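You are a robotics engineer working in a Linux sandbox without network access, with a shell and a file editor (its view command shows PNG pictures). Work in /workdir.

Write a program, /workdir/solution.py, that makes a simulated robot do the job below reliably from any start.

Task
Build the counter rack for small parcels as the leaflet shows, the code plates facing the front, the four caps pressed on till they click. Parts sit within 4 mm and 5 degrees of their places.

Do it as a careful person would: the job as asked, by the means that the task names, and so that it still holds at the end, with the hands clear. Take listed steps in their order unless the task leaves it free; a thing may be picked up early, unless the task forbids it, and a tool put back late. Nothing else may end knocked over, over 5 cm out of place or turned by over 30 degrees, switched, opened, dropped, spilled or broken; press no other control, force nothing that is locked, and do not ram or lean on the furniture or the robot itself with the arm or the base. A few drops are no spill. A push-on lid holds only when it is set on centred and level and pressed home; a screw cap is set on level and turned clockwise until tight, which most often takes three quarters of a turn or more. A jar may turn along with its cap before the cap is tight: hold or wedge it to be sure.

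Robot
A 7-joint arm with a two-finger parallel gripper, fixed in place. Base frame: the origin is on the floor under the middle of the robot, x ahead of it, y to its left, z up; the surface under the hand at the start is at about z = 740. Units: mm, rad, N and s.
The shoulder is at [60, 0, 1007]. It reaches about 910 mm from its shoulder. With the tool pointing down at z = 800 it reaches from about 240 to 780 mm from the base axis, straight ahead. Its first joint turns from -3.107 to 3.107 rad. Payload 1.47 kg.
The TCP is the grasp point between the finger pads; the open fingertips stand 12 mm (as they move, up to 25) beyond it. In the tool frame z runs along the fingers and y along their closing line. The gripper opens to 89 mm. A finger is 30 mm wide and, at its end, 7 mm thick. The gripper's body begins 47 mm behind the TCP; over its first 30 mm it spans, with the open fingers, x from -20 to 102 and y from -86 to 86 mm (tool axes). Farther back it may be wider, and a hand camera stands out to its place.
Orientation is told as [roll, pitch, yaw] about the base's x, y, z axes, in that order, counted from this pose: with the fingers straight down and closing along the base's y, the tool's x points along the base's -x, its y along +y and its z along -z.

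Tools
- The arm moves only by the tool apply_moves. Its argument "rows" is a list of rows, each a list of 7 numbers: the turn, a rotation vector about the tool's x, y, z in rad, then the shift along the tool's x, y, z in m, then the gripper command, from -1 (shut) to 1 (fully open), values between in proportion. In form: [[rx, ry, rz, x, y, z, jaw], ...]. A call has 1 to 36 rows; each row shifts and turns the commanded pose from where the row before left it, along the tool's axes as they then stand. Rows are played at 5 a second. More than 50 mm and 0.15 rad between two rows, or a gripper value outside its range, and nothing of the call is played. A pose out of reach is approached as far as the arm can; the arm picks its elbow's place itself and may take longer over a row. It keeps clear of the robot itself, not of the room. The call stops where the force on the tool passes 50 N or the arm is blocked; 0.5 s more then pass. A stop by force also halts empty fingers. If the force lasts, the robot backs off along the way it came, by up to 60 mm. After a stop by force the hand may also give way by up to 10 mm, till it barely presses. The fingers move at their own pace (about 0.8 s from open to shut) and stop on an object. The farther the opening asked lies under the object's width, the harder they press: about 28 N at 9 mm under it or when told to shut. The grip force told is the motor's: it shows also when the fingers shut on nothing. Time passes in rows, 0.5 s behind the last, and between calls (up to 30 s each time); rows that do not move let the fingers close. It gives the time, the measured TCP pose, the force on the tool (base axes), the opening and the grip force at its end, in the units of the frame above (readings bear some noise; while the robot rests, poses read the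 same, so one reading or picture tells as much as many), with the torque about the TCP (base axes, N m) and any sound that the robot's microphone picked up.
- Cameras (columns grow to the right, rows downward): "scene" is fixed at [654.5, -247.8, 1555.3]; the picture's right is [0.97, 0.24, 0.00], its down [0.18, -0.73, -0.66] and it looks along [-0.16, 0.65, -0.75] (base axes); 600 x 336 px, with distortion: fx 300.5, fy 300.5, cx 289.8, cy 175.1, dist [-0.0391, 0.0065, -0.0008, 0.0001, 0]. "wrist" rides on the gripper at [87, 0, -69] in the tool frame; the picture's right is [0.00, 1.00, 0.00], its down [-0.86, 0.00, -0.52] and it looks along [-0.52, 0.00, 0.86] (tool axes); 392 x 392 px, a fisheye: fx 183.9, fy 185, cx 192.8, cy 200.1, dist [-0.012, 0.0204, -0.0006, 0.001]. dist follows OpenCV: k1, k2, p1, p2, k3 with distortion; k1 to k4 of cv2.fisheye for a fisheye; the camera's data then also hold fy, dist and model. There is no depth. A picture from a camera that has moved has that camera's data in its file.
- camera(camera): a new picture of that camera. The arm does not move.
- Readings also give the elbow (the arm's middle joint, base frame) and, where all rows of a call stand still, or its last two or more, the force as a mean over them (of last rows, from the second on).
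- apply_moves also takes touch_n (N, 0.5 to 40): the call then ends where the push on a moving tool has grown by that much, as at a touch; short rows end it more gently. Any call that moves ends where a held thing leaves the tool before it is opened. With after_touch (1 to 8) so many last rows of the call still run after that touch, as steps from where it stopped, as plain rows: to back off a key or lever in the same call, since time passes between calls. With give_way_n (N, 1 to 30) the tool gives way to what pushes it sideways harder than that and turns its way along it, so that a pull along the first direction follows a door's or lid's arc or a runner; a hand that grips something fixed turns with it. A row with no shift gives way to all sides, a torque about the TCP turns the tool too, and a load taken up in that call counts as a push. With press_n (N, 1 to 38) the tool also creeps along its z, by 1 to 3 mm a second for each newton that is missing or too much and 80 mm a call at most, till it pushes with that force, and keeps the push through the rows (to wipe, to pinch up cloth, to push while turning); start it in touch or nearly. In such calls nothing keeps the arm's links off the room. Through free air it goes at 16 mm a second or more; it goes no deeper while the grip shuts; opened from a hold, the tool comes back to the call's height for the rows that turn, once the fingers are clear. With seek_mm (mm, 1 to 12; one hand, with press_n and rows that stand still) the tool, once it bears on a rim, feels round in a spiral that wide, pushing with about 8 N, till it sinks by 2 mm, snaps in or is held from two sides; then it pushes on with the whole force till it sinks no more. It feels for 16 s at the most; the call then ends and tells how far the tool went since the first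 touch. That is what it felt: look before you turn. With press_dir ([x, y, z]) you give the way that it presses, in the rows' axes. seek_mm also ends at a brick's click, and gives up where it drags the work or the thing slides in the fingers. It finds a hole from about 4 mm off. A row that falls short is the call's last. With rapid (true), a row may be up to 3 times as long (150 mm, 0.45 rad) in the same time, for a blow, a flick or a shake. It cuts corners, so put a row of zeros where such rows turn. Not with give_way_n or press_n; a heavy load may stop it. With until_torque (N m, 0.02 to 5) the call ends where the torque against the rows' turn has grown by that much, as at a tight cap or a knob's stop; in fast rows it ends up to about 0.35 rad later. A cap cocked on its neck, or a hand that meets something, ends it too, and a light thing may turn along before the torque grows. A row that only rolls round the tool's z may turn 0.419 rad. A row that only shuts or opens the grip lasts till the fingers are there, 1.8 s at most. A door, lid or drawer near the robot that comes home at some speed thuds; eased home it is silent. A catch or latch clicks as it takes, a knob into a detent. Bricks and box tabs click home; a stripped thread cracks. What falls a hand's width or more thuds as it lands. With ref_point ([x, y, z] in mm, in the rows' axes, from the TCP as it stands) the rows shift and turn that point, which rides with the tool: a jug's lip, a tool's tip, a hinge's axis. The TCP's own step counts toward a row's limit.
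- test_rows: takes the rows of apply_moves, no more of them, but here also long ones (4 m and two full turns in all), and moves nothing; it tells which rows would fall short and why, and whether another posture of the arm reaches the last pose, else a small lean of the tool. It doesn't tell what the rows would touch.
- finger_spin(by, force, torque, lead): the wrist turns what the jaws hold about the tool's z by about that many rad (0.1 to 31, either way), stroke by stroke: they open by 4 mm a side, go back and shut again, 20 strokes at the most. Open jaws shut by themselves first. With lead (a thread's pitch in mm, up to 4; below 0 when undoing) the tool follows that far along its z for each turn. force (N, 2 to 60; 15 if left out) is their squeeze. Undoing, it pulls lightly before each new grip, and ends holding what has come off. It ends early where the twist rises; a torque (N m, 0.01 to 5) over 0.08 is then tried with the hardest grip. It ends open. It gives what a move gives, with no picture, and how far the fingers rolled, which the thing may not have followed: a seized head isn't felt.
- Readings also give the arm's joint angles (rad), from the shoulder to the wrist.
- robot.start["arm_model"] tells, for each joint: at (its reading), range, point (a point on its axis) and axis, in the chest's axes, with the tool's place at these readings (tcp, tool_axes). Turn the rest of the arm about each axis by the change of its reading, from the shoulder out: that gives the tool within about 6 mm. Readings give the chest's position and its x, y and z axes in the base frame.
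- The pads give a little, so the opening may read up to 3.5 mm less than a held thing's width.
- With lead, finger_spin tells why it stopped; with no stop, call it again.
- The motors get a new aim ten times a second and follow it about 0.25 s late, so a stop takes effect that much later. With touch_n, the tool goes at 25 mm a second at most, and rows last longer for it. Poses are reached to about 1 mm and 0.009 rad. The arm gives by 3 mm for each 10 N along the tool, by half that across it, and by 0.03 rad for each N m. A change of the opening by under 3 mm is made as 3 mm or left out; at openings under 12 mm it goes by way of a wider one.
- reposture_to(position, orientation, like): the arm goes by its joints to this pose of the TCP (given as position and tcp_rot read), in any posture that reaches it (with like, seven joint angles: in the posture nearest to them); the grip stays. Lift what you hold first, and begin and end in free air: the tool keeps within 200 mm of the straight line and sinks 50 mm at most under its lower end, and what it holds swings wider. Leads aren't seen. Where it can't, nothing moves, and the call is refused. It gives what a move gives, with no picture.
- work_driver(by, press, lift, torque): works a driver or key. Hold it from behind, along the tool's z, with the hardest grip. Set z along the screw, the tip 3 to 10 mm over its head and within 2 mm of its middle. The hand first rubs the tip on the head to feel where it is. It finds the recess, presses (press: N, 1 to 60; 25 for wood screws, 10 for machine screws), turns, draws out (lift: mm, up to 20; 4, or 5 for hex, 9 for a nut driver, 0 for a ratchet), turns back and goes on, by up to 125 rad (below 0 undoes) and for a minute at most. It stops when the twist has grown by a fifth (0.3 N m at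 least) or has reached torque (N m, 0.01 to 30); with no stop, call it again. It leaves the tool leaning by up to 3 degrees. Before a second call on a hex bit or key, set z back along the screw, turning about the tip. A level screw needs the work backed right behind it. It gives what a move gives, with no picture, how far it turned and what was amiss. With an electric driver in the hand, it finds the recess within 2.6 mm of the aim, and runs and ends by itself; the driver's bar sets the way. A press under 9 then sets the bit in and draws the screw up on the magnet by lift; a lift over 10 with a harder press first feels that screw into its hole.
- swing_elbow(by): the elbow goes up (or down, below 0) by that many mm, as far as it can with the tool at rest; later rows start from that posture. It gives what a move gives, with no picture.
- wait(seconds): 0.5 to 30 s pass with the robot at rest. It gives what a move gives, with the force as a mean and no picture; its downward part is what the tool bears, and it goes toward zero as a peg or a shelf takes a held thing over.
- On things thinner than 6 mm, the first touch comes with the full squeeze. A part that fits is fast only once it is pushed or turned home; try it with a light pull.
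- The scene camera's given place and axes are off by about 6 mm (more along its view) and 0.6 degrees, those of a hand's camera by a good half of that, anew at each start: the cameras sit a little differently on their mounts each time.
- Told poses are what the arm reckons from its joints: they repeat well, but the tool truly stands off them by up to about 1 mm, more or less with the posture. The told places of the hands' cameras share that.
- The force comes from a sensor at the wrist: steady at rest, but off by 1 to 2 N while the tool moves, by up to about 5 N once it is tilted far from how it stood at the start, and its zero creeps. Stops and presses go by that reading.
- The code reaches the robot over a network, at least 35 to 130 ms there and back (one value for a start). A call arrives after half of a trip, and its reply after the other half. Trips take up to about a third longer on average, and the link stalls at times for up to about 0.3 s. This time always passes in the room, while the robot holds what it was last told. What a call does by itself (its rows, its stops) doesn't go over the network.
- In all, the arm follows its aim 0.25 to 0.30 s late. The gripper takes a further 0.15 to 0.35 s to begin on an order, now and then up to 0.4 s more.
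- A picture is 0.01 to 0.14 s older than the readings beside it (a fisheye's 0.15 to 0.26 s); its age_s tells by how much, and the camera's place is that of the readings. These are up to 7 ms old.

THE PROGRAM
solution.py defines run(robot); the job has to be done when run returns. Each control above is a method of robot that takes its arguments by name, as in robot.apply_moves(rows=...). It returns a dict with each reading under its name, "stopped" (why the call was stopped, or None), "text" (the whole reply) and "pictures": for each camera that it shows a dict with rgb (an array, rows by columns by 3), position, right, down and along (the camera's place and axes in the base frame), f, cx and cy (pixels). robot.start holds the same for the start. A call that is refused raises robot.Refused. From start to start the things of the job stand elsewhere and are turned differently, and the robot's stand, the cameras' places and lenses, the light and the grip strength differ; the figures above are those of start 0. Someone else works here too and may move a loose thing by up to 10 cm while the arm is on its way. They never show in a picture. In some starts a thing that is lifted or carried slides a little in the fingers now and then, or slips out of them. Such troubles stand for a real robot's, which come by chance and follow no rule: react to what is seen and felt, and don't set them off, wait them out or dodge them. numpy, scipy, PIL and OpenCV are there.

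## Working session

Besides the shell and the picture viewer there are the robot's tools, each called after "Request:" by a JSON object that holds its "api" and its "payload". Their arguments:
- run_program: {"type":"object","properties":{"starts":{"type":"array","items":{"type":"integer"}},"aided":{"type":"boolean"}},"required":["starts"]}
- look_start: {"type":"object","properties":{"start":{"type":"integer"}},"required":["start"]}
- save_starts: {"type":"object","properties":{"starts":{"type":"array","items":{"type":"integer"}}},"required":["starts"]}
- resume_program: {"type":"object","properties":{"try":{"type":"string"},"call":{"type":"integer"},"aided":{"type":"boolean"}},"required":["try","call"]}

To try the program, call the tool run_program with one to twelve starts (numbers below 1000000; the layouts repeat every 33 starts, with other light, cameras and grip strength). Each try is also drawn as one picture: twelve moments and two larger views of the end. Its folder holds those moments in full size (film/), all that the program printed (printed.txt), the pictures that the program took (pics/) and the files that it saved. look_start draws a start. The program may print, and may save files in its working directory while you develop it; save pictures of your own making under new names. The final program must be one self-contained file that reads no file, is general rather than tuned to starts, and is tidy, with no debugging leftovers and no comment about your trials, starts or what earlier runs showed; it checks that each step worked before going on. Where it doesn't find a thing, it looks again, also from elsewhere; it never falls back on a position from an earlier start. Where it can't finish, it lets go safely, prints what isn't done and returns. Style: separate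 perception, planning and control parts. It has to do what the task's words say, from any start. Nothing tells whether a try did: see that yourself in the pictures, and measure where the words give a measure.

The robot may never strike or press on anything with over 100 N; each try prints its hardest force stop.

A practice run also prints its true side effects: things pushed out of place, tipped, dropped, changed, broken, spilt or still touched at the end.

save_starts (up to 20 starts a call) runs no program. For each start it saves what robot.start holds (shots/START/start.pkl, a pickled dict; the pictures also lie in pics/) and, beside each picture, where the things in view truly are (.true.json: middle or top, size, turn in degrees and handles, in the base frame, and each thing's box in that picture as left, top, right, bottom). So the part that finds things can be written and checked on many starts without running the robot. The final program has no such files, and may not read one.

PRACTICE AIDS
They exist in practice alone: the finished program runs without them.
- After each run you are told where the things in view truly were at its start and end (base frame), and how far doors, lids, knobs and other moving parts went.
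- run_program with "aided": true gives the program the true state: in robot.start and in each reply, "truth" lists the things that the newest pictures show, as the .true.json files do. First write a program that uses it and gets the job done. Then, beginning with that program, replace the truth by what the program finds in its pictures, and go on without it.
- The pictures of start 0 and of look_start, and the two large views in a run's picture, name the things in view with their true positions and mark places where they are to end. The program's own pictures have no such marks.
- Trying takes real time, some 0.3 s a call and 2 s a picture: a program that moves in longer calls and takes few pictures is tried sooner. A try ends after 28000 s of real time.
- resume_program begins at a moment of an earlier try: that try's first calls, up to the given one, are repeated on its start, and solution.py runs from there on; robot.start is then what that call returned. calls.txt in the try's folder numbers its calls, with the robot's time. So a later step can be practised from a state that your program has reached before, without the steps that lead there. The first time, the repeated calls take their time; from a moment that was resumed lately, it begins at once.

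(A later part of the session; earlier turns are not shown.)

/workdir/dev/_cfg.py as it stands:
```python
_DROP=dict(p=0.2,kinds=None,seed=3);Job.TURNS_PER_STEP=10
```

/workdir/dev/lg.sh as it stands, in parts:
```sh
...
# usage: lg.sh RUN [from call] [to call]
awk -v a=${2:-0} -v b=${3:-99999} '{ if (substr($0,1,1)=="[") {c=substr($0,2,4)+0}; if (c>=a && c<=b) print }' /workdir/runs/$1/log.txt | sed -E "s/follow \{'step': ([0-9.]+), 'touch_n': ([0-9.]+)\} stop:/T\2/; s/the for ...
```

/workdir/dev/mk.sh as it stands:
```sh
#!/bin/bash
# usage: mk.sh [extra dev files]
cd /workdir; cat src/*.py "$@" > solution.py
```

Request:
{"api": "run_program", "payload": {"starts": [104,107,128,142,155,131,126,144,105,129,100,101]}}

```text
start 104: the program ran to its end; ended at 717 s after 360 calls; force stops 0; side effects: none; picture: runs/040_start104/film.png
truly, at the start (base frame, mm): rack base middle [489.0, 418.0, 762.0], turned -46.0 degrees; rack post middle [343.0, 644.0, 833.0], turned -45.0 degrees; rack post middle [380.0, 607.0, 833.0], turned -45.0 degrees; rack post middle [303.0, 605.0, 833.0], turned -45.0 degrees; rack post middle [340.0, 568.0, 833.0], turned -45.0 degrees; front beam middle [353.0, 248.0, 753.0], turned -39.0 degrees; rear beam middle [416.0, 304.0, 753.0], turned 132.0 degrees; shelf panel middle [199.0, 508.0, 764.0], turned -131.0 degrees; wire back middle [66.0, 649.0, 766.0], turned -130.0 degrees; shelf divider middle [628.0, 277.0, 768.0], turned -45.0 degrees; shelf divider middle [656.0, 249.0, 768.0], turned -45.0 degrees; shelf divider middle [684.0, 221.0, 768.0], turned -45.0 degrees; shelf divider middle [713.0, 192.0, 768.0], turned -45.0 degrees; shelf divider middle [741.0, 164.0, 768.0], turned -45.0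 degrees; code plate middle [566.0, 176.0, 763.0], turned -45.0 degrees; code plate middle [640.0, 103.0, 763.0], turned -45.0 degrees
truly, at the end (base frame, mm): rack base middle [489.0, 418.0, 762.0], turned -46.0 degrees; rack post middle [620.0, 371.0, 843.0], turned -46.0 degrees; rack post middle [446.0, 550.0, 843.0], turned -46.0 degrees; rack post middle [532.0, 284.0, 843.0], turned -46.0 degrees; rack post middle [357.0, 464.0, 843.0], turned -46.0 degrees; front beam middle [443.0, 373.0, 853.0], turned -46.0 degrees; rear beam middle [533.0, 461.0, 853.0], turned 134.0 degrees; shelf panel middle [489.0, 418.0, 865.0], turned 134.0 degrees; wire back middle [533.0, 461.0, 892.0], turned -46.0 degrees; shelf divider middle [463.0, 446.0, 887.0], turned -46.0 degrees; shelf divider middle [516.0, 391.0, 887.0], turned -46.0 degrees; code plate middle [436.0, 366.0, 774.0], turned -46.0 degrees; code plate middle [436.0, 366.0, 861.0], turned -46.0 degrees; post cap middle [357.0, 464.0, 928.0], turned -46.0 degrees; post cap middle [446.0, 550.0, 928.0], turned -45.0 degrees; post cap middle [620.0, 371.0, 928.0], turned -45.0 degrees
seated 19 calls 361 cpu 162 troubles ['slid post 32*1', 'slid wire back 6*1']

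start 107: the program ran to its end; ended at 709 s after 364 calls; force stops 0; side effects: none; picture: runs/040_start107/film.png
truly, at the start (base frame, mm): rack base middle [549.0, 387.0, 762.0], turned -43.0 degrees; rack post middle [378.0, 609.0, 833.0], turned -45.0 degrees; rack post middle [415.0, 572.0, 833.0], turned -45.0 degrees; rack post middle [339.0, 569.0, 833.0], turned -45.0 degrees; rack post middle [375.0, 532.0, 833.0], turned -45.0 degrees; front beam middle [350.0, 221.0, 753.0], turned -35.0 degrees; rear beam middle [362.0, 338.0, 753.0], turned 142.0 degrees; shelf panel middle [214.0, 489.0, 764.0], turned 45.0 degrees; wire back middle [210.0, 641.0, 766.0], turned 34.0 degrees; shelf divider middle [663.0, 242.0, 768.0], turned -45.0 degrees; shelf divider middle [692.0, 214.0, 768.0], turned -45.0 degrees; shelf divider middle [720.0, 185.0, 768.0], turned -45.0 degrees; shelf divider middle [748.0, 157.0, 768.0], turned -45.0 degrees; shelf divider middle [776.0, 129.0, 768.0], turned -45.0 degrees; code plate middle [602.0, 141.0, 763.0], turned -45.0 degrees; code plate middle [675.0, 67.0, 763.0], turned -45.0 degrees
truly, at the end (base frame, mm): rack base middle [539.0, 375.0, 762.0], turned -43.0 degrees; rack post middle [673.0, 336.0, 844.0], turned -43.0 degrees; rack post middle [488.0, 505.0, 843.0], turned -43.0 degrees; rack post middle [589.0, 245.0, 843.0], turned -43.0 degrees; rack post middle [405.0, 414.0, 843.0], turned -43.0 degrees; front beam middle [495.0, 328.0, 853.0], turned -43.0 degrees; rear beam middle [580.0, 420.0, 853.0], turned 137.0 degrees; shelf panel middle [538.0, 375.0, 865.0], turned -43.0 degrees; wire back middle [581.0, 420.0, 892.0], turned -43.0 degrees; shelf divider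 middle [539.0, 375.0, 779.0], turned -43.0 degrees; shelf divider middle [580.0, 337.0, 779.0], turned -43.0 degrees; shelf divider middle [510.0, 401.0, 887.0], turned -43.0 degrees; shelf divider middle [566.0, 350.0, 887.0], turned -43.0 degrees; code plate middle [489.0, 321.0, 774.0], turned -43.0 degrees; code plate middle [489.0, 321.0, 861.0], turned -43.0 degrees; post cap middle [405.0, 414.0, 928.0], turned -42.0 degrees
seated 19 calls 365 cpu 152 troubles []

start 128: the program ran to its end; ended at 722 s after 357 calls; force stops 0; side effects: none; picture: runs/040_start128/film.png
truly, at the start (base frame, mm): rack base middle [484.0, 400.0, 762.0], turned -48.0 degrees; rack post middle [343.0, 644.0, 833.0], turned -45.0 degrees; rack post middle [380.0, 607.0, 833.0], turned -45.0 degrees; rack post middle [303.0, 605.0, 833.0], turned -45.0 degrees; rack post middle [340.0, 568.0, 833.0], turned -45.0 degrees; front beam middle [270.0, 320.0, 753.0], turned -39.0 degrees; rear beam middle [357.0, 336.0, 753.0], turned 135.0 degrees; shelf panel middle [178.0, 525.0, 764.0], turned 45.0 degrees; wire back middle [205.0, 768.0, 766.0], turned 42.0 degrees; shelf divider middle [628.0, 277.0, 768.0], turned -45.0 degrees; shelf divider middle [656.0, 249.0, 768.0], turned -45.0 degrees; shelf divider middle [684.0, 221.0, 768.0], turned -45.0 degrees; shelf divider middle [713.0, 192.0, 768.0], turned -45.0 degrees; shelf divider middle [741.0, 164.0, 768.0], turned -45.0 degrees; code plate middle [566.0, 176.0, 763.0], turned -45.0 degrees; code plate middle [640.0, 103.0, 763.0], turned -45.0 degrees
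truly, at the end (base frame, mm): rack base middle [484.0, 400.0, 762.0], turned -48.0 degrees; rack post middle [614.0, 347.0, 843.0], turned -48.0 degrees; rack post middle [447.0, 534.0, 843.0], turned -48.0 degrees; rack post middle [521.0, 265.0, 843.0], turned -48.0 degrees; rack post middle [355.0, 452.0, 843.0], turned -48.0 degrees; front beam middle [436.0, 357.0, 853.0], turned -48.0 degrees; rear beam middle [530.0, 441.0, 853.0], turned 132.0 degrees; shelf panel middle [485.0, 400.0, 865.0], turned -48.0 degrees; wire back middle [531.0, 441.0, 892.0], turned 132.0 degrees; shelf divider middle [522.0, 358.0, 779.0], turned -48.0 degrees; shelf divider middle [460.0, 429.0, 887.0], turned -48.0 degrees; shelf divider middle [511.0, 372.0, 887.0], turned -48.0 degrees; code plate middle [429.0, 351.0, 774.0], turned -48.0 degrees; code plate middle [429.0, 350.0, 861.0], turned -48.0 degrees; post cap middle [355.0, 452.0, 928.0], turned -48.0 degrees; post cap middle [521.0, 265.0, 928.0], turned -48.0 degrees
seated 19 calls 358 cpu 172 troubles []

start 142: the program ran to its end; ended at 808 s after 381 calls; force stops 0; side effects: none; picture: runs/040_start142/film.png
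truly, at the start (base frame, mm): rack base middle [410.0, 427.0, 762.0], turned -33.0 degrees; rack post middle [272.0, 644.0, 833.0], turned -45.0 degrees; rack post middle [309.0, 607.0, 833.0], turned -45.0 degrees; rack post middle [233.0, 605.0, 833.0], turned -45.0 degrees; rack post middle [269.0, 568.0, 833.0], turned -45.0 degrees; front beam middle [238.0, 284.0, 753.0], turned -38.0 degrees; rear beam middle [310.0, 320.0, 753.0], turned 139.0 degrees; shelf panel middle [107.0, 525.0, 764.0], turned 45.0 degrees; wire back middle [44.0, 649.0, 766.0], turned 32.0 degrees; shelf divider middle [557.0, 277.0, 768.0], turned -45.0 degrees; shelf divider middle [585.0, 249.0, 768.0], turned -45.0 degrees; shelf divider middle [614.0, 221.0, 768.0], turned -45.0 degrees; shelf divider middle [642.0, 192.0, 768.0], turned -45.0 degrees; shelf divider middle [670.0, 164.0, 768.0], turned -45.0 degrees; code plate middle [496.0, 176.0, 763.0], turned -45.0 degrees; code plate middle [569.0, 103.0, 763.0], turned -45.0 degrees
truly, at the end (base frame, mm): rack base middle [410.0, 427.0, 762.0], turned -33.0 degrees; rack post middle [548.0, 410.0, 843.0], turned -33.0 degrees; rack post middle [480.0, 307.0, 843.0], turned -33.0 degrees; rack post middle [339.0, 548.0, 843.0], turned -33.0 degrees; rack post middle [271.0, 444.0, 843.0], turned -33.0 degrees; front beam middle [374.0, 374.0, 853.0], turned -33.0 degrees; rear beam middle [443.0, 479.0, 853.0], turned 147.0 degrees; shelf panel middle [409.0, 428.0, 865.0], turned -33.0 degrees; wire back middle [444.0, 480.0, 892.0], turned -33.0 degrees; shelf divider middle [377.0, 448.0, 887.0], turned -33.0 degrees; shelf divider middle [440.0, 407.0, 887.0], turned -33.0 degrees; code plate middle [369.0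, 366.0, 774.0], turned -33.0 degrees; code plate middle [369.0, 366.0, 861.0], turned -33.0 degrees; post cap middle [271.0, 445.0, 928.0], turned -33.0 degrees; post cap middle [339.0, 548.0, 928.0], turned 147.0 degrees; post cap middle [548.0, 410.0, 928.0], turned -33.0 degrees
seated 19 calls 382 cpu 191 troubles ['cap did not come between the finge*1']

start 155: the program ran to its end; ended at 811 s after 384 calls; force stops 0; side effects: none; picture: runs/040_start155/film.png
truly, at the start (base frame, mm): rack base middle [580.0, 267.0, 762.0], turned -43.0 degrees; rack post middle [414.0, 503.0, 833.0], turned -45.0 degrees; rack post middle [450.0, 466.0, 833.0], turned -45.0 degrees; rack post middle [374.0, 463.0, 833.0], turned -45.0 degrees; rack post middle [411.0, 426.0, 833.0], turned -45.0 degrees; front beam middle [355.0, 194.0, 753.0], turned -46.0 degrees; rear beam middle [435.0, 202.0, 753.0], turned -49.0 degrees; shelf panel middle [249.0, 383.0, 764.0], turned 45.0 degrees; wire back middle [374.0, 662.0, 766.0], turned -151.0 degrees; shelf divider middle [699.0, 136.0, 768.0], turned -45.0 degrees; shelf divider middle [727.0, 107.0, 768.0], turned -45.0 degrees; shelf divider middle [755.0, 79.0, 768.0], turned -45.0 degrees; shelf divider middle [783.0, 51.0, 768.0], turned -45.0 degrees; shelf divider middle [812.0, 23.0, 768.0], turned -45.0 degrees; code plate middle [637.0, 35.0, 763.0], turned -45.0 degrees; code plate middle [711.0, -39.0, 763.0], turned -45.0 degrees
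truly, at the end (base frame, mm): rack base middle [580.0, 267.0, 762.0], turned -43.0 degrees; rack post middle [714.0, 228.0, 843.0], turned -43.0 degrees; rack post middle [530.0, 397.0, 843.0], turned -43.0 degrees; rack post middle [630.0, 137.0, 843.0], turned -43.0 degrees; rack post middle [446.0, 306.0, 843.0], turned -43.0 degrees; front beam middle [537.0, 219.0, 853.0], turned -43.0 degrees; rear beam middle [622.0, 312.0, 853.0], turned 138.0 degrees; shelf panel middle [581.0, 266.0, 865.0], turned -43.0 degrees; wire back middle [622.0, 312.0, 892.0], turned 138.0 degrees; shelf divider middle [621.0, 229.0, 779.0], turned -43.0 degrees; shelf divider middle [553.0, 292.0, 887.0], turned -43.0 degrees; shelf divider middle [609.0, 241.0, 887.0], turned -43.0 degrees; code plate middle [530.0, 213.0, 774.0], turned -43.0 degrees; code plate middle [531.0, 212.0, 861.0], turned -43.0 degrees; post cap middle [630.0, 137.0, 928.0], turned -42.0 degrees; post cap middle [446.0, 306.0, 928.0], turned 47.0 degrees
seated 19 calls 385 cpu 190 troubles ['slid post 46*1', 'post slid in the fingers*1']

start 131: the program ran to its end; ended at 750 s after 365 calls; force stops 0; side effects: none; picture: runs/040_start131/film.png
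truly, at the start (base frame, mm): rack base middle [554.0, 367.0, 762.0], turned -40.0 degrees; rack post middle [414.0, 573.0, 833.0], turned -45.0 degrees; rack post middle [450.0, 537.0, 833.0], turned -45.0 degrees; rack post middle [374.0, 534.0, 833.0], turned -45.0 degrees; rack post middle [411.0, 497.0, 833.0], turned -45.0 degrees; front beam middle [359.0, 215.0, 753.0], turned -53.0 degrees; rear beam middle [455.0, 253.0, 753.0], turned 146.0 degrees; shelf panel middle [249.0, 454.0, 764.0], turned 45.0 degrees; wire back middle [171.0, 556.0, 766.0], turned 59.0 degrees; shelf divider middle [699.0, 206.0, 768.0], turned -45.0 degrees; shelf divider middle [727.0, 178.0, 768.0], turned -45.0 degrees; shelf divider middle [755.0, 150.0, 768.0], turned -45.0 degrees; shelf divider middle [783.0, 122.0, 768.0], turned -45.0 degrees; shelf divider middle [812.0, 93.0, 768.0], turned -45.0 degrees; code plate middle [637.0, 105.0, 763.0], turned -45.0 degrees; code plate middle [711.0, 32.0, 763.0], turned -45.0 degrees
truly, at the end (base frame, mm): rack base middle [545.0, 357.0, 762.0], turned -40.0 degrees; rack post middle [681.0, 324.0, 843.0], turned -40.0 degrees; rack post middle [601.0, 229.0, 843.0], turned -40.0 degrees; rack post middle [489.0, 485.0, 843.0], turned -40.0 degrees; rack post middle [410.0, 390.0, 843.0], turned -40.0 degrees; front beam middle [504.0, 307.0, 853.0], turned -40.0 degrees; rear beam middle [585.0, 404.0, 853.0], turned 140.0 degrees; shelf panel middle [546.0, 357.0, 865.0], turned -40.0 degrees; wire back middle [585.0, 404.0, 892.0], turned -40.0 degrees; shelf divider middle [546.0, 357.0, 779.0], turned -40.0 degrees; shelf divider middle [588.0, 321.0, 779.0], turned -40.0 degrees; shelf divider middle [518.0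, 382.0, 887.0], turned -40.0 degrees; shelf divider middle [575.0, 332.0, 887.0], turned -40.0 degrees; code plate middle [498.0, 300.0, 774.0], turned -40.0 degrees; code plate middle [498.0, 300.0, 861.0], turned -40.0 degrees; post cap middle [410.0, 390.0, 928.0], turned -39.0 degrees
seated 19 calls 366 cpu 179 troubles []

start 126: the program ran to its end; ended at 721 s after 355 calls; force stops 0; side effects: none; picture: runs/040_start126/film.png
truly, at the start (base frame, mm): rack base middle [522.0, 340.0, 762.0], turned -43.0 degrees; rack post middle [378.0, 609.0, 833.0], turned -45.0 degrees; rack post middle [415.0, 572.0, 833.0], turned -45.0 degrees; rack post middle [339.0, 569.0, 833.0], turned -45.0 degrees; rack post middle [375.0, 532.0, 833.0], turned -45.0 degrees; front beam middle [312.0, 263.0, 753.0], turned -34.0 degrees; rear beam middle [450.0, 237.0, 753.0], turned 133.0 degrees; shelf panel middle [243.0, 676.0, 749.0], turned 17.0 degrees; wire back middle [557.0, 515.0, 766.0], turned 141.0 degrees; shelf divider middle [663.0, 242.0, 768.0], turned -45.0 degrees; shelf divider middle [692.0, 214.0, 768.0], turned -45.0 degrees; shelf divider middle [720.0, 185.0, 768.0], turned -45.0 degrees; shelf divider middle [748.0, 157.0, 768.0], turned -45.0 degrees; shelf divider middle [776.0, 129.0, 768.0], turned -45.0 degrees; code plate middle [602.0, 141.0, 763.0], turned -45.0 degrees; code plate middle [675.0, 67.0, 763.0], turned -45.0 degrees
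truly, at the end (base frame, mm): rack base middle [522.0, 340.0, 762.0], turned -43.0 degrees; rack post middle [655.0, 300.0, 843.0], turned -43.0 degrees; rack post middle [571.0, 210.0, 843.0], turned -43.0 degrees; rack post middle [473.0, 471.0, 844.0], turned -43.0 degrees; rack post middle [389.0, 381.0, 843.0], turned -43.0 degrees; front beam middle [478.0, 294.0, 853.0], turned -43.0 degrees; rear beam middle [564.0, 385.0, 853.0], turned 137.0 degrees; shelf panel middle [522.0, 340.0, 865.0], turned -44.0 degrees; wire back middle [565.0, 385.0, 892.0], turned 137.0 degrees; shelf divider middle [495.0, 366.0, 887.0], turned -44.0 degrees; shelf divider middle [550.0, 314.0, 887.0], turned -44.0 degrees; code plate middle [472.0, 287.0, 774.0], turned -43.0 degrees; code plate middle [472.0, 287.0, 861.0], turned -44.0 degrees; post cap middle [389.0, 381.0, 928.0], turned -43.0 degrees; post cap middle [571.0, 210.0, 928.0], turned -43.0 degrees; post cap middle [473.0, 471.0, 929.0], turned -43.0 degrees
seated 19 calls 356 cpu 145 troubles []

start 144: the program ran to its end; ended at 1032 s after 456 calls; force stops 0; side effects: none; picture: runs/040_start144/film.png
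truly, at the start (base frame, mm): rack base middle [485.0, 420.0, 762.0], turned -41.0 degrees; rack post middle [343.0, 644.0, 833.0], turned -45.0 degrees; rack post middle [380.0, 607.0, 833.0], turned -45.0 degrees; rack post middle [303.0, 605.0, 833.0], turned -45.0 degrees; rack post middle [340.0, 568.0, 833.0], turned -45.0 degrees; front beam middle [350.0, 251.0, 753.0], turned -45.0 degrees; rear beam middle [387.0, 315.0, 753.0], turned 139.0 degrees; shelf panel middle [215.0, 488.0, 762.0], turned -123.0 degrees; wire back middle [195.0, 692.0, 766.0], turned 55.0 degrees; shelf divider middle [628.0, 277.0, 768.0], turned -45.0 degrees; shelf divider middle [656.0, 249.0, 768.0], turned -45.0 degrees; shelf divider middle [684.0, 221.0, 768.0], turned -45.0 degrees; shelf divider middle [713.0, 192.0, 768.0], turned -45.0 degrees; shelf divider middle [741.0, 164.0, 768.0], turned -45.0 degrees; code plate middle [566.0, 176.0, 763.0], turned -45.0 degrees; code plate middle [640.0, 103.0, 763.0], turned -45.0 degrees
truly, at the end (base frame, mm): rack base middle [485.0, 420.0, 762.0], turned -41.0 degrees; rack post middle [620.0, 384.0, 843.0], turned -41.0 degrees; rack post middle [432.0, 548.0, 843.0], turned -41.0 degrees; rack post middle [539.0, 291.0, 843.0], turned -41.0 degrees; rack post middle [351.0, 455.0, 843.0], turned -41.0 degrees; front beam middle [444.0, 371.0, 853.0], turned -41.0 degrees; rear beam middle [526.0, 466.0, 853.0], turned 139.0 degrees; shelf panel middle [486.0, 419.0, 865.0], turned -41.0 degrees; wire back middle [526.0, 466.0, 892.0], turned -41.0 degrees; shelf divider middle [443.0, 456.0, 779.0], turned -41.0 degrees; shelf divider middle [485.0, 420.0, 779.0], turned -41.0 degrees; shelf divider middle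 [527.0, 383.0, 779.0], turned -41.0 degrees; shelf divider middle [457.0, 444.0, 887.0], turned -41.0 degrees; shelf divider middle [515.0, 394.0, 887.0], turned -41.0 degrees; code plate middle [437.0, 364.0, 774.0], turned -41.0 degrees; code plate middle [438.0, 364.0, 861.0], turned -41.0 degrees
seated 19 calls 457 cpu 289 troubles ['divider slipped out of the fingers*1', 'shelf panel is not where it was se*1', 'wire back slipped out of the finge*1']

start 105: the program ran to its end; ended at 732 s after 367 calls; force stops 0; side effects: none; picture: runs/040_start105/film.png
truly, at the start (base frame, mm): rack base middle [458.0, 442.0, 762.0], turned 125.0 degrees; rack post middle [308.0, 680.0, 833.0], turned -45.0 degrees; rack post middle [344.0, 643.0, 833.0], turned -45.0 degrees; rack post middle [268.0, 640.0, 833.0], turned -45.0 degrees; rack post middle [305.0, 603.0, 833.0], turned -45.0 degrees; front beam middle [257.0, 299.0, 753.0], turned -38.0 degrees; rear beam middle [284.0, 369.0, 753.0], turned 134.0 degrees; shelf panel middle [119.0, 559.0, 764.0], turned -136.0 degrees; wire back middle [79.0, 688.0, 766.0], turned 46.0 degrees; shelf divider middle [593.0, 313.0, 768.0], turned -45.0 degrees; shelf divider middle [621.0, 284.0, 768.0], turned -45.0 degrees; shelf divider middle [649.0, 256.0, 768.0], turned -45.0 degrees; shelf divider middle [677.0, 228.0, 768.0], turned -45.0 degrees; shelf divider middle [706.0, 199.0, 768.0], turned -45.0 degrees; code plate middle [531.0, 211.0, 763.0], turned -45.0 degrees; code plate middle [605.0, 138.0, 763.0], turned -45.0 degrees
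truly, at the end (base frame, mm): rack base middle [458.0, 442.0, 762.0], turned 125.0 degrees; rack post middle [336.0, 509.0, 844.0], turned -55.0 degrees; rack post middle [479.0, 304.0, 844.0], turned -55.0 degrees; rack post middle [436.0, 580.0, 843.0], turned -55.0 degrees; rack post middle [580.0, 376.0, 843.0], turned -55.0 degrees; front beam middle [510.0, 479.0, 853.0], turned 125.0 degrees; rear beam middle [408.0, 408.0, 853.0], turned -55.0 degrees; shelf panel middle [458.0, 443.0, 865.0], turned 125.0 degrees; wire back middle [408.0, 408.0, 892.0], turned 125.0 degrees; shelf divider middle [490.0, 396.0, 779.0], turned -54.0 degrees; shelf divider middle [458.0, 442.0, 779.0], turned -54.0 degrees; shelf divider middle [426.0, 488.0, 779.0], turned -54.0 degrees; shelf divider middle [481.0, 412.0, 887.0], turned -55.0 degrees; shelf divider middle [436.0, 474.0, 887.0], turned -55.0 degrees; code plate middle [518.0, 485.0, 861.0], turned 125.0 degrees; post cap middle [580.0, 376.0, 928.0], turned 125.0 degrees
seated 19 calls 368 cpu 151 troubles []

start 129: the program ran to its end; ended at 826 s after 383 calls; force stops 0; side effects: none; picture: runs/040_start129/film.png
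truly, at the start (base frame, mm): rack base middle [491.0, 397.0, 762.0], turned 144.0 degrees; rack post middle [343.0, 644.0, 833.0], turned -45.0 degrees; rack post middle [380.0, 607.0, 833.0], turned -45.0 degrees; rack post middle [303.0, 605.0, 833.0], turned -45.0 degrees; rack post middle [340.0, 568.0, 833.0], turned -45.0 degrees; front beam middle [331.0, 261.0, 753.0], turned -48.0 degrees; rear beam middle [370.0, 308.0, 753.0], turned 139.0 degrees; shelf panel middle [178.0, 525.0, 764.0], turned 45.0 degrees; wire back middle [79.0, 631.0, 766.0], turned -113.0 degrees; shelf divider middle [628.0, 277.0, 768.0], turned -45.0 degrees; shelf divider middle [656.0, 249.0, 768.0], turned -45.0 degrees; shelf divider middle [684.0, 221.0, 768.0], turned -45.0 degrees; shelf divider middle [713.0, 192.0, 768.0], turned -45.0 degrees; shelf divider middle [741.0, 164.0, 768.0], turned -45.0 degrees; code plate middle [566.0, 176.0, 763.0], turned -45.0 degrees; code plate middle [640.0, 103.0, 763.0], turned -45.0 degrees
truly, at the end (base frame, mm): rack base middle [491.0, 397.0, 762.0], turned 144.0 degrees; rack post middle [354.0, 420.0, 844.0], turned -36.0 degrees; rack post middle [426.0, 520.0, 843.0], turned -36.0 degrees; rack post middle [556.0, 274.0, 844.0], turned -36.0 degrees; rack post middle [628.0, 374.0, 843.0], turned -36.0 degrees; front beam middle [528.0, 449.0, 853.0], turned 144.0 degrees; rear beam middle [455.0, 348.0, 853.0], turned -36.0 degrees; shelf panel middle [491.0, 398.0, 865.0], turned -36.0 degrees; wire back middle [455.0, 347.0, 892.0], turned -36.0 degrees; shelf divider middle [446.0, 430.0, 779.0], turned -36.0 degrees; shelf divider middle [521.0, 375.0, 887.0], turned -36.0 degrees; shelf divider middle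 [460.0, 420.0, 887.0], turned -36.0 degrees; code plate middle [533.0, 457.0, 861.0], turned 144.0 degrees; post cap middle [628.0, 373.0, 928.0], turned -126.0 degrees; post cap middle [557.0, 274.0, 929.0], turned -36.0 degrees; post cap middle [426.0, 520.0, 928.0], turned -36.0 degrees
seated 19 calls 384 cpu 193 troubles ['front beam did not come between th*1', 'slid cap -5*1']

start 100: the program ran to its end; ended at 872 s after 402 calls; force stops 0; side effects: none; picture: runs/040_start100/film.png
truly, at the start (base frame, mm): rack base middle [529.0, 441.0, 762.0], turned -55.0 degrees; rack post middle [378.0, 680.0, 833.0], turned -45.0 degrees; rack post middle [415.0, 643.0, 833.0], turned -45.0 degrees; rack post middle [339.0, 640.0, 833.0], turned -45.0 degrees; rack post middle [375.0, 603.0, 833.0], turned -45.0 degrees; front beam middle [362.0, 284.0, 753.0], turned 142.0 degrees; rear beam middle [363.0, 391.0, 753.0], turned 128.0 degrees; shelf panel middle [214.0, 560.0, 764.0], turned 45.0 degrees; wire back middle [143.0, 658.0, 766.0], turned 51.0 degrees; shelf divider middle [663.0, 313.0, 768.0], turned -45.0 degrees; shelf divider middle [692.0, 284.0, 768.0], turned -45.0 degrees; shelf divider middle [720.0, 256.0, 768.0], turned -45.0 degrees; shelf divider middle [748.0, 228.0, 768.0], turned -45.0 degrees; shelf divider middle [776.0, 199.0, 768.0], turned -45.0 degrees; code plate middle [602.0, 211.0, 763.0], turned -45.0 degrees; code plate middle [675.0, 138.0, 763.0], turned -45.0 degrees
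truly, at the end (base frame, mm): rack base middle [504.0, 416.0, 762.0], turned -55.0 degrees; rack post middle [626.0, 349.0, 843.0], turned -55.0 degrees; rack post middle [525.0, 278.0, 843.0], turned -55.0 degrees; rack post middle [483.0, 554.0, 843.0], turned 125.0 degrees; rack post middle [382.0, 483.0, 843.0], turned -55.0 degrees; front beam middle [452.0, 380.0, 853.0], turned -55.0 degrees; rear beam middle [555.0, 452.0, 853.0], turned 125.0 degrees; shelf panel middle [504.0, 416.0, 865.0], turned -55.0 degrees; wire back middle [555.0, 452.0, 892.0], turned 125.0 degrees; shelf divider middle [474.0, 461.0, 779.0], turned -55.0 degrees; shelf divider middle [504.0, 416.0, 779.0], turned -55.0 degrees; shelf divider middle [483.0, 447.0, 887.0], turned -55.0 degrees; shelf divider middle [526.0, 386.0, 887.0], turned -55.0 degrees; code plate middle [444.0, 375.0, 774.0], turned -55.0 degrees; code plate middle [444.0, 374.0, 861.0], turned -55.0 degrees; post cap middle [382.0, 483.0, 928.0], turned 35.0 degrees
seated 19 calls 403 cpu 200 troubles ['slid post 9*1', 'post slipped out of the fingers*1', 'slid post 5*1', 'slid shelf panel 7*1']

start 101: the program ran to its end; ended at 706 s after 356 calls; force stops 0; side effects: none; picture: runs/040_start101/film.png
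truly, at the start (base frame, mm): rack base middle [558.0, 315.0, 762.0], turned -45.0 degrees; rack post middle [414.0, 573.0, 833.0], turned -45.0 degrees; rack post middle [450.0, 537.0, 833.0], turned -45.0 degrees; rack post middle [374.0, 534.0, 833.0], turned -45.0 degrees; rack post middle [411.0, 497.0, 833.0], turned -45.0 degrees; front beam middle [370.0, 224.0, 753.0], turned -41.0 degrees; rear beam middle [445.0, 245.0, 753.0], turned 141.0 degrees; shelf panel middle [249.0, 454.0, 764.0], turned 45.0 degrees; wire back middle [225.0, 652.0, 766.0], turned -126.0 degrees; shelf divider middle [699.0, 206.0, 768.0], turned -45.0 degrees; shelf divider middle [727.0, 178.0, 768.0], turned -45.0 degrees; shelf divider middle [755.0, 150.0, 768.0], turned -45.0 degrees; shelf divider middle [783.0, 122.0, 768.0], turned -45.0 degrees; shelf divider middle [812.0, 93.0, 768.0], turned -45.0 degrees; code plate middle [637.0, 105.0, 763.0], turned -45.0 degrees; code plate middle [711.0, 32.0, 763.0], turned -45.0 degrees
truly, at the end (base frame, mm): rack base middle [558.0, 315.0, 762.0], turned -45.0 degrees; rack post middle [690.0, 269.0, 843.0], turned -45.0 degrees; rack post middle [602.0, 182.0, 843.0], turned -45.0 degrees; rack post middle [514.0, 447.0, 843.0], turned -45.0 degrees; rack post middle [426.0, 360.0, 843.0], turned -45.0 degrees; front beam middle [512.0, 269.0, 853.0], turned -45.0 degrees; rear beam middle [602.0, 358.0, 853.0], turned 135.0 degrees; shelf panel middle [558.0, 314.0, 865.0], turned -45.0 degrees; wire back middle [602.0, 358.0, 892.0], turned 135.0 degrees; shelf divider middle [558.0, 315.0, 779.0], turned -45.0 degrees; shelf divider middle [597.0, 275.0, 779.0], turned -45.0 degrees; shelf divider middle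 [532.0, 342.0, 887.0], turned -45.0 degrees; shelf divider middle [585.0, 288.0, 887.0], turned -45.0 degrees; code plate middle [505.0, 263.0, 774.0], turned -45.0 degrees; code plate middle [506.0, 262.0, 861.0], turned -45.0 degrees; post cap middle [690.0, 269.0, 928.0], turned -45.0 degrees
seated 19 calls 357 cpu 160 troubles []
```

View /workdir/runs/040_start144/film.png

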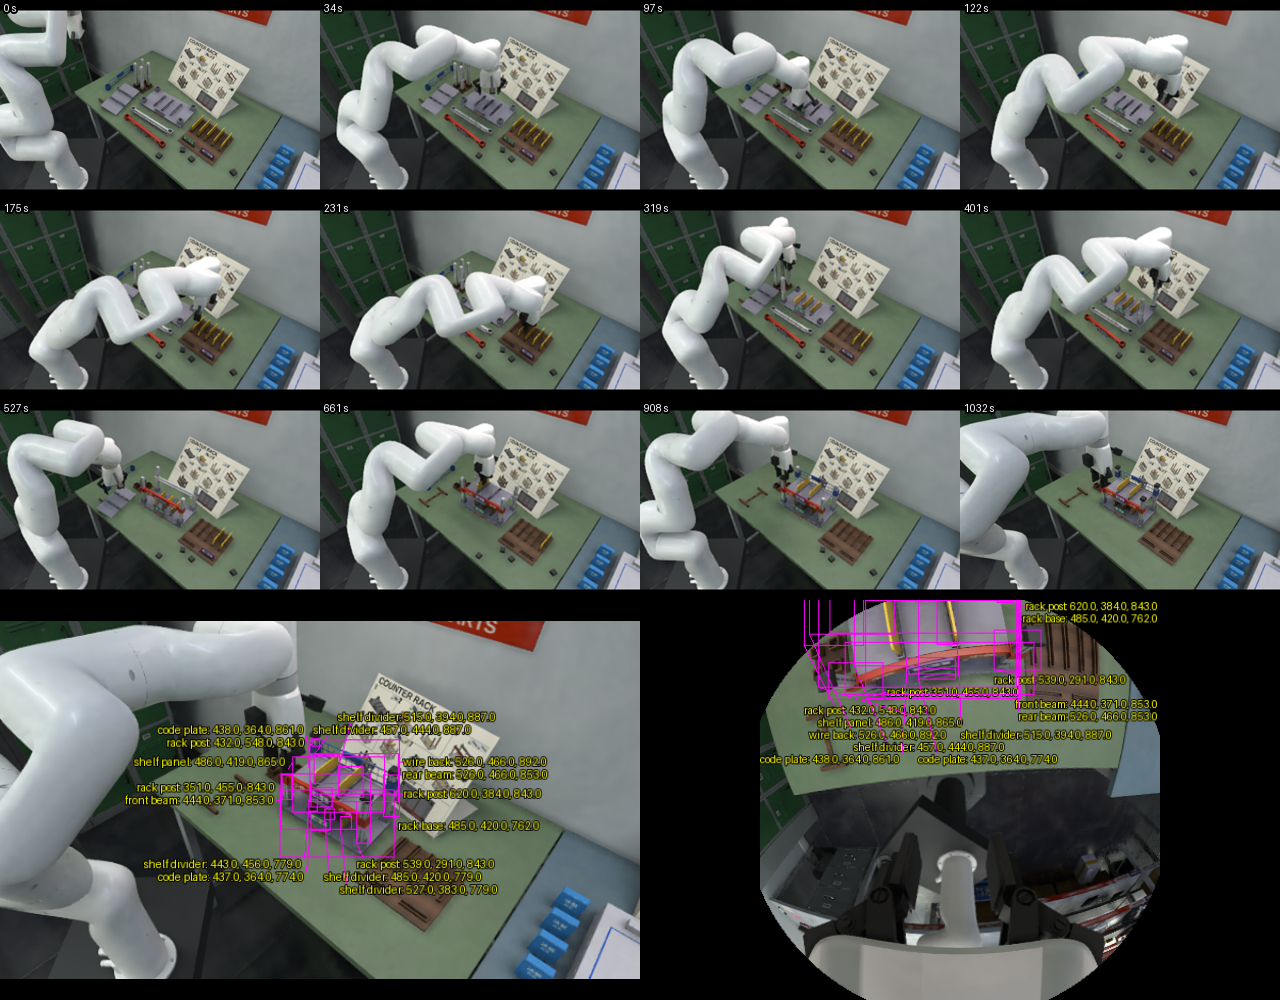

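```bash
cd /workdir; for r in 142 129 155 144 100; do echo == $r; grep -n -B7 "TROUBLE" runs/040_start$r/log.txt | sed -E "s/follow \{'step': ([0-9.]+), 'touch_n': ([0-9.]+)\} stop:/T\2/; s/the force on the tool[^(]*//; s/-0\.0/0/g; s/ 0\.0/ 0/g; s/\(0\.0/(0/g; s/  +/ /g" | cut -c1-170 | tail -26; done
```

```text
== 142
256-[275 574] T3 row 20(0 -0.2 -8.9 | -0.1 0 -0.2) F [0.4 0.4 0.1] w 7.9 
257-[275 574] LOWER wire back True height 1.9 q [0.2 1.5] 
258-[278 578] fit#118 wire back 0.81 (-0.3 0.4 1.2 | 0 -0.2 0); base 0.77 (0.1 -0.1 0.2 | 0 0 -0.1);
259-[278 578] SEATED wire back (-0.9 0.7 1.1 | 0 -0.2 -0.1)
260-[280 584] fit#119 cap 0.74 (3.7 0 0 | 0 0 0.8);
261-[280 584] GRASP cap at [ 0. 0. 14.5] out [0. 0. 1.] w 23 tilt 0 slant 0 depth 11.5 open 45 -> step
262-[282 587] T5 None left (-0.5 0 0.1 | 0 0.1 -0.1) F [0.4 0.4 0.5] w 45.2 
263:[285 593] TROUBLE the cap did not come between the fingers
== 129
150-[174 357] LOWER rear beam True height 1.5 q [0.2 1.4] 
151-[177 360] fit#64 rear beam 0.82 (-0.1 0.1 0.6 | 0 0.2 0.1); base 0.78 (0.1 0.1 0.2 | 0 0 0);
152-[177 360] SEATED rear beam (-0.1 -0.1 0.5 | 0 0.2 0.2)
153-[179 367] fit#65 front beam 0.76 (0 0.1 -0.1 | 0 0 0);
154-[179 367] flips front beam [inf, 0, inf] -> [inf, 0.57, inf] 
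155-[179 367] GRASP front beam at [ 0. 0. 26.] out [0. 0. 1.] w 11.8 tilt 0 slant 0 depth 8.5 open 34 -> step
156-[181 370] T5 None left (0.3 -0.1 0.6 | -0.2 0.1 0.1) F [ 0.1 0.2 -0.1] w 34.3 
157:[184 377] TROUBLE the front beam did not come between the fingers
== 155
68-[ 91 194] SEATED divider (-0.3 0.3 0.5 | -0.1 0 -0.1)
69-[ 93 198] fit#28 post 0.68 (-0.3 -0.1 0 | -0.1 0.1 -0.1);
70-[ 93 198] GRASP post at [ 0. 0. 175.] out [0. 0. 1.] w 16 tilt 0 slant 0 depth 48 open 38 -> step
71-[ 95 203] T5 None left (0 -0.8 -0.1 | -0.1 -0.1 0.1) F [-0.2 0.6 0.4] w 38.1 
72-[ 97 207] T10 None left (-0.5 -0.7 0 | -0.1 -0.1 0.1) F [-0.1 0.3 -0.3] w 15.9 
73-[ 98 207] fit#29 held post SLID 46.3 tell 0.61 (0.5 0.1 46.3 | 0 -0.7 0)
74-[ 99 211] T4 None left (0 0.1 0.2 | 0 -0.1 0.1) F [0. 0.4 0.1] w 15.9 
75:[101 215] TROUBLE the post slid in the fingers
== 144
19-[ 40 107] fit#7 divider 0.72 (1.7 0 0 | 0 0.4 -0.2);
20-[ 40 107] GRASP divider at [ 0. 0. 46.] out [0. 0. 1.] w 3.1 tilt 0 slant 0 depth 31 open 25 -> step
21-[ 42 111] T5 None left (0.7 -0.9 0.3 | 0 0 -0.2) F [0. 0.1 0.3] w 25.9 
22-[ 44 115] T10 None left (-0.5 0.5 -0.1 | -0.3 0.2 0) F [-0.2 0.3 -0.5] w 2.9 
23-[ 45 115] fit#8 held divider slid -0.4 tell 0.71 (-0.3 0.1 -0.4 | 0 0 0.1)
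24-[ 45 115] TOOK divider w 2.9 F [-0.2 0.3 -0.5] q [ 0.2 -0.2]
25-[ 46 117] follow {} stop: row 5:he held thing left th left (-14.1 287.5 -63.6 | 0.1 0.4 4.1) F [-0.1 0.4 0.2] w 0 
26:[ 48 121] TROUBLE the divider slipped out of the fingers
--
179-[216 465] fit#74 held front beam slid -0.3 tell 0.64 (-0.1 0.1 -0.3 | 0.1 0.2 0)
180-[217 468] T4 None left (-0.8 0 -0.4 | -0.4 0 -0.3) F [ 0.4 0. -1.2] w 12.0 
181-[218 474] T3 row 26(0.4 -0.3 -7.9 | 0.3 -0.1 -0.2) F [0. 0.2 0.3] w 12.0 
182-[218 474] LOWER front beam True height 0.9 q [0.3 1.6] 
183-[221 478] fit#75 front beam 0.74 (0.2 0.7 0.7 | 0.3 0.3 0.2); base 0.73 (0 -0.1 0 | 0 -0.1 0);
184-[221 478] SEATED front beam (0.9 -0.3 0.9 | 0.4 0.4 0)
185-[223 482] fit#76 shelf panel 0.19 (-7.4 3.5 -0.5 | 0.4 0.4 -1.0);
186:[223 482] TROUBLE the shelf panel is not where it was seen
--
266-[314 705] fit#113 wire back 0.77 (-0.3 0.7 0.1 | 0 0 -0.2);
267-[314 705] GRASP wire back at [ 0. 0. 52.] out [0. 0. 1.] w 8 tilt 10 slant 10 depth 19 open 30 -> step
268-[316 708] T5 None left (0.8 0 -0.2 | 0.1 0.2 0.1) F [ 0.1 -0.1 0.1] w 30.0 
269-[318 712] T10 None left (0.1 0 -0.4 | 0 0 0.1) F [ 0.1 0.3 -0.9] w 7.9 
270-[319 712] fit#114 held wire back slid -0.9 tell 0.78 (0.2 0.2 -0.9 | -0.1 0.1 -0.1)
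271-[319 712] TOOK wire back w 7.9 F [ 0.1 0.3 -0.9] q [0.4 0.7]
272-[320 714] follow {} stop: row 4:he held thing left th left (-401.6 19.8 -12.0 | 17.1 -0.4 -94.7) F [-0.1 0. -0.3] w 0 
273:[322 719] TROUBLE the wire back slipped out of the fingers
== 100
90-[121 261] fit#37 post 0.61 (-0.1 0.8 0 | 0.1 -0.1 0.1);
91-[121 261] GRASP post at [ 0. 0. 175.] out [0. 0. 1.] w 16 tilt 10 slant 10 depth 48 open 38 -> step
92-[123 266] T5 None left (0 0.3 -0.6 | 0.2 0.1 0.1) F [ 0. 0. -0.8] w 38.1 
93-[125 270] T10 None left (0.2 -0.1 -0.1 | 0.1 0 0.1) F [ 0. 0. -1.6] w 15.9 
94-[126 270] fit#38 held post slid -0.6 tell 0.47 (0 0 -0.6 | 0 0.2 0)
95-[126 270] TOOK post w 15.9 F [ 0. 0. -1.6] q [0.5 0.6]
96-[127 275] follow {} stop: row 9:he held thing left th left (-15.4 -62.4 -11.8 | 0.8 0 -3.3) F [ 0.3 0.5 -0.1] w 0 
97:[129 280] TROUBLE the post slipped out of the fingers
```

```bash
cd /workdir; cp solution.py dev/good_dbg_040.py; cp -r src dev/src_040; echo "_DROP=dict(p=0.2,kinds=None,seed=3);Job.TURNS_PER_STEP=18" > dev/_cfg.py; dev/mk.sh dev/dbg.py dev/_cfg.py dev/drop.py
```

```text
(no output)
```

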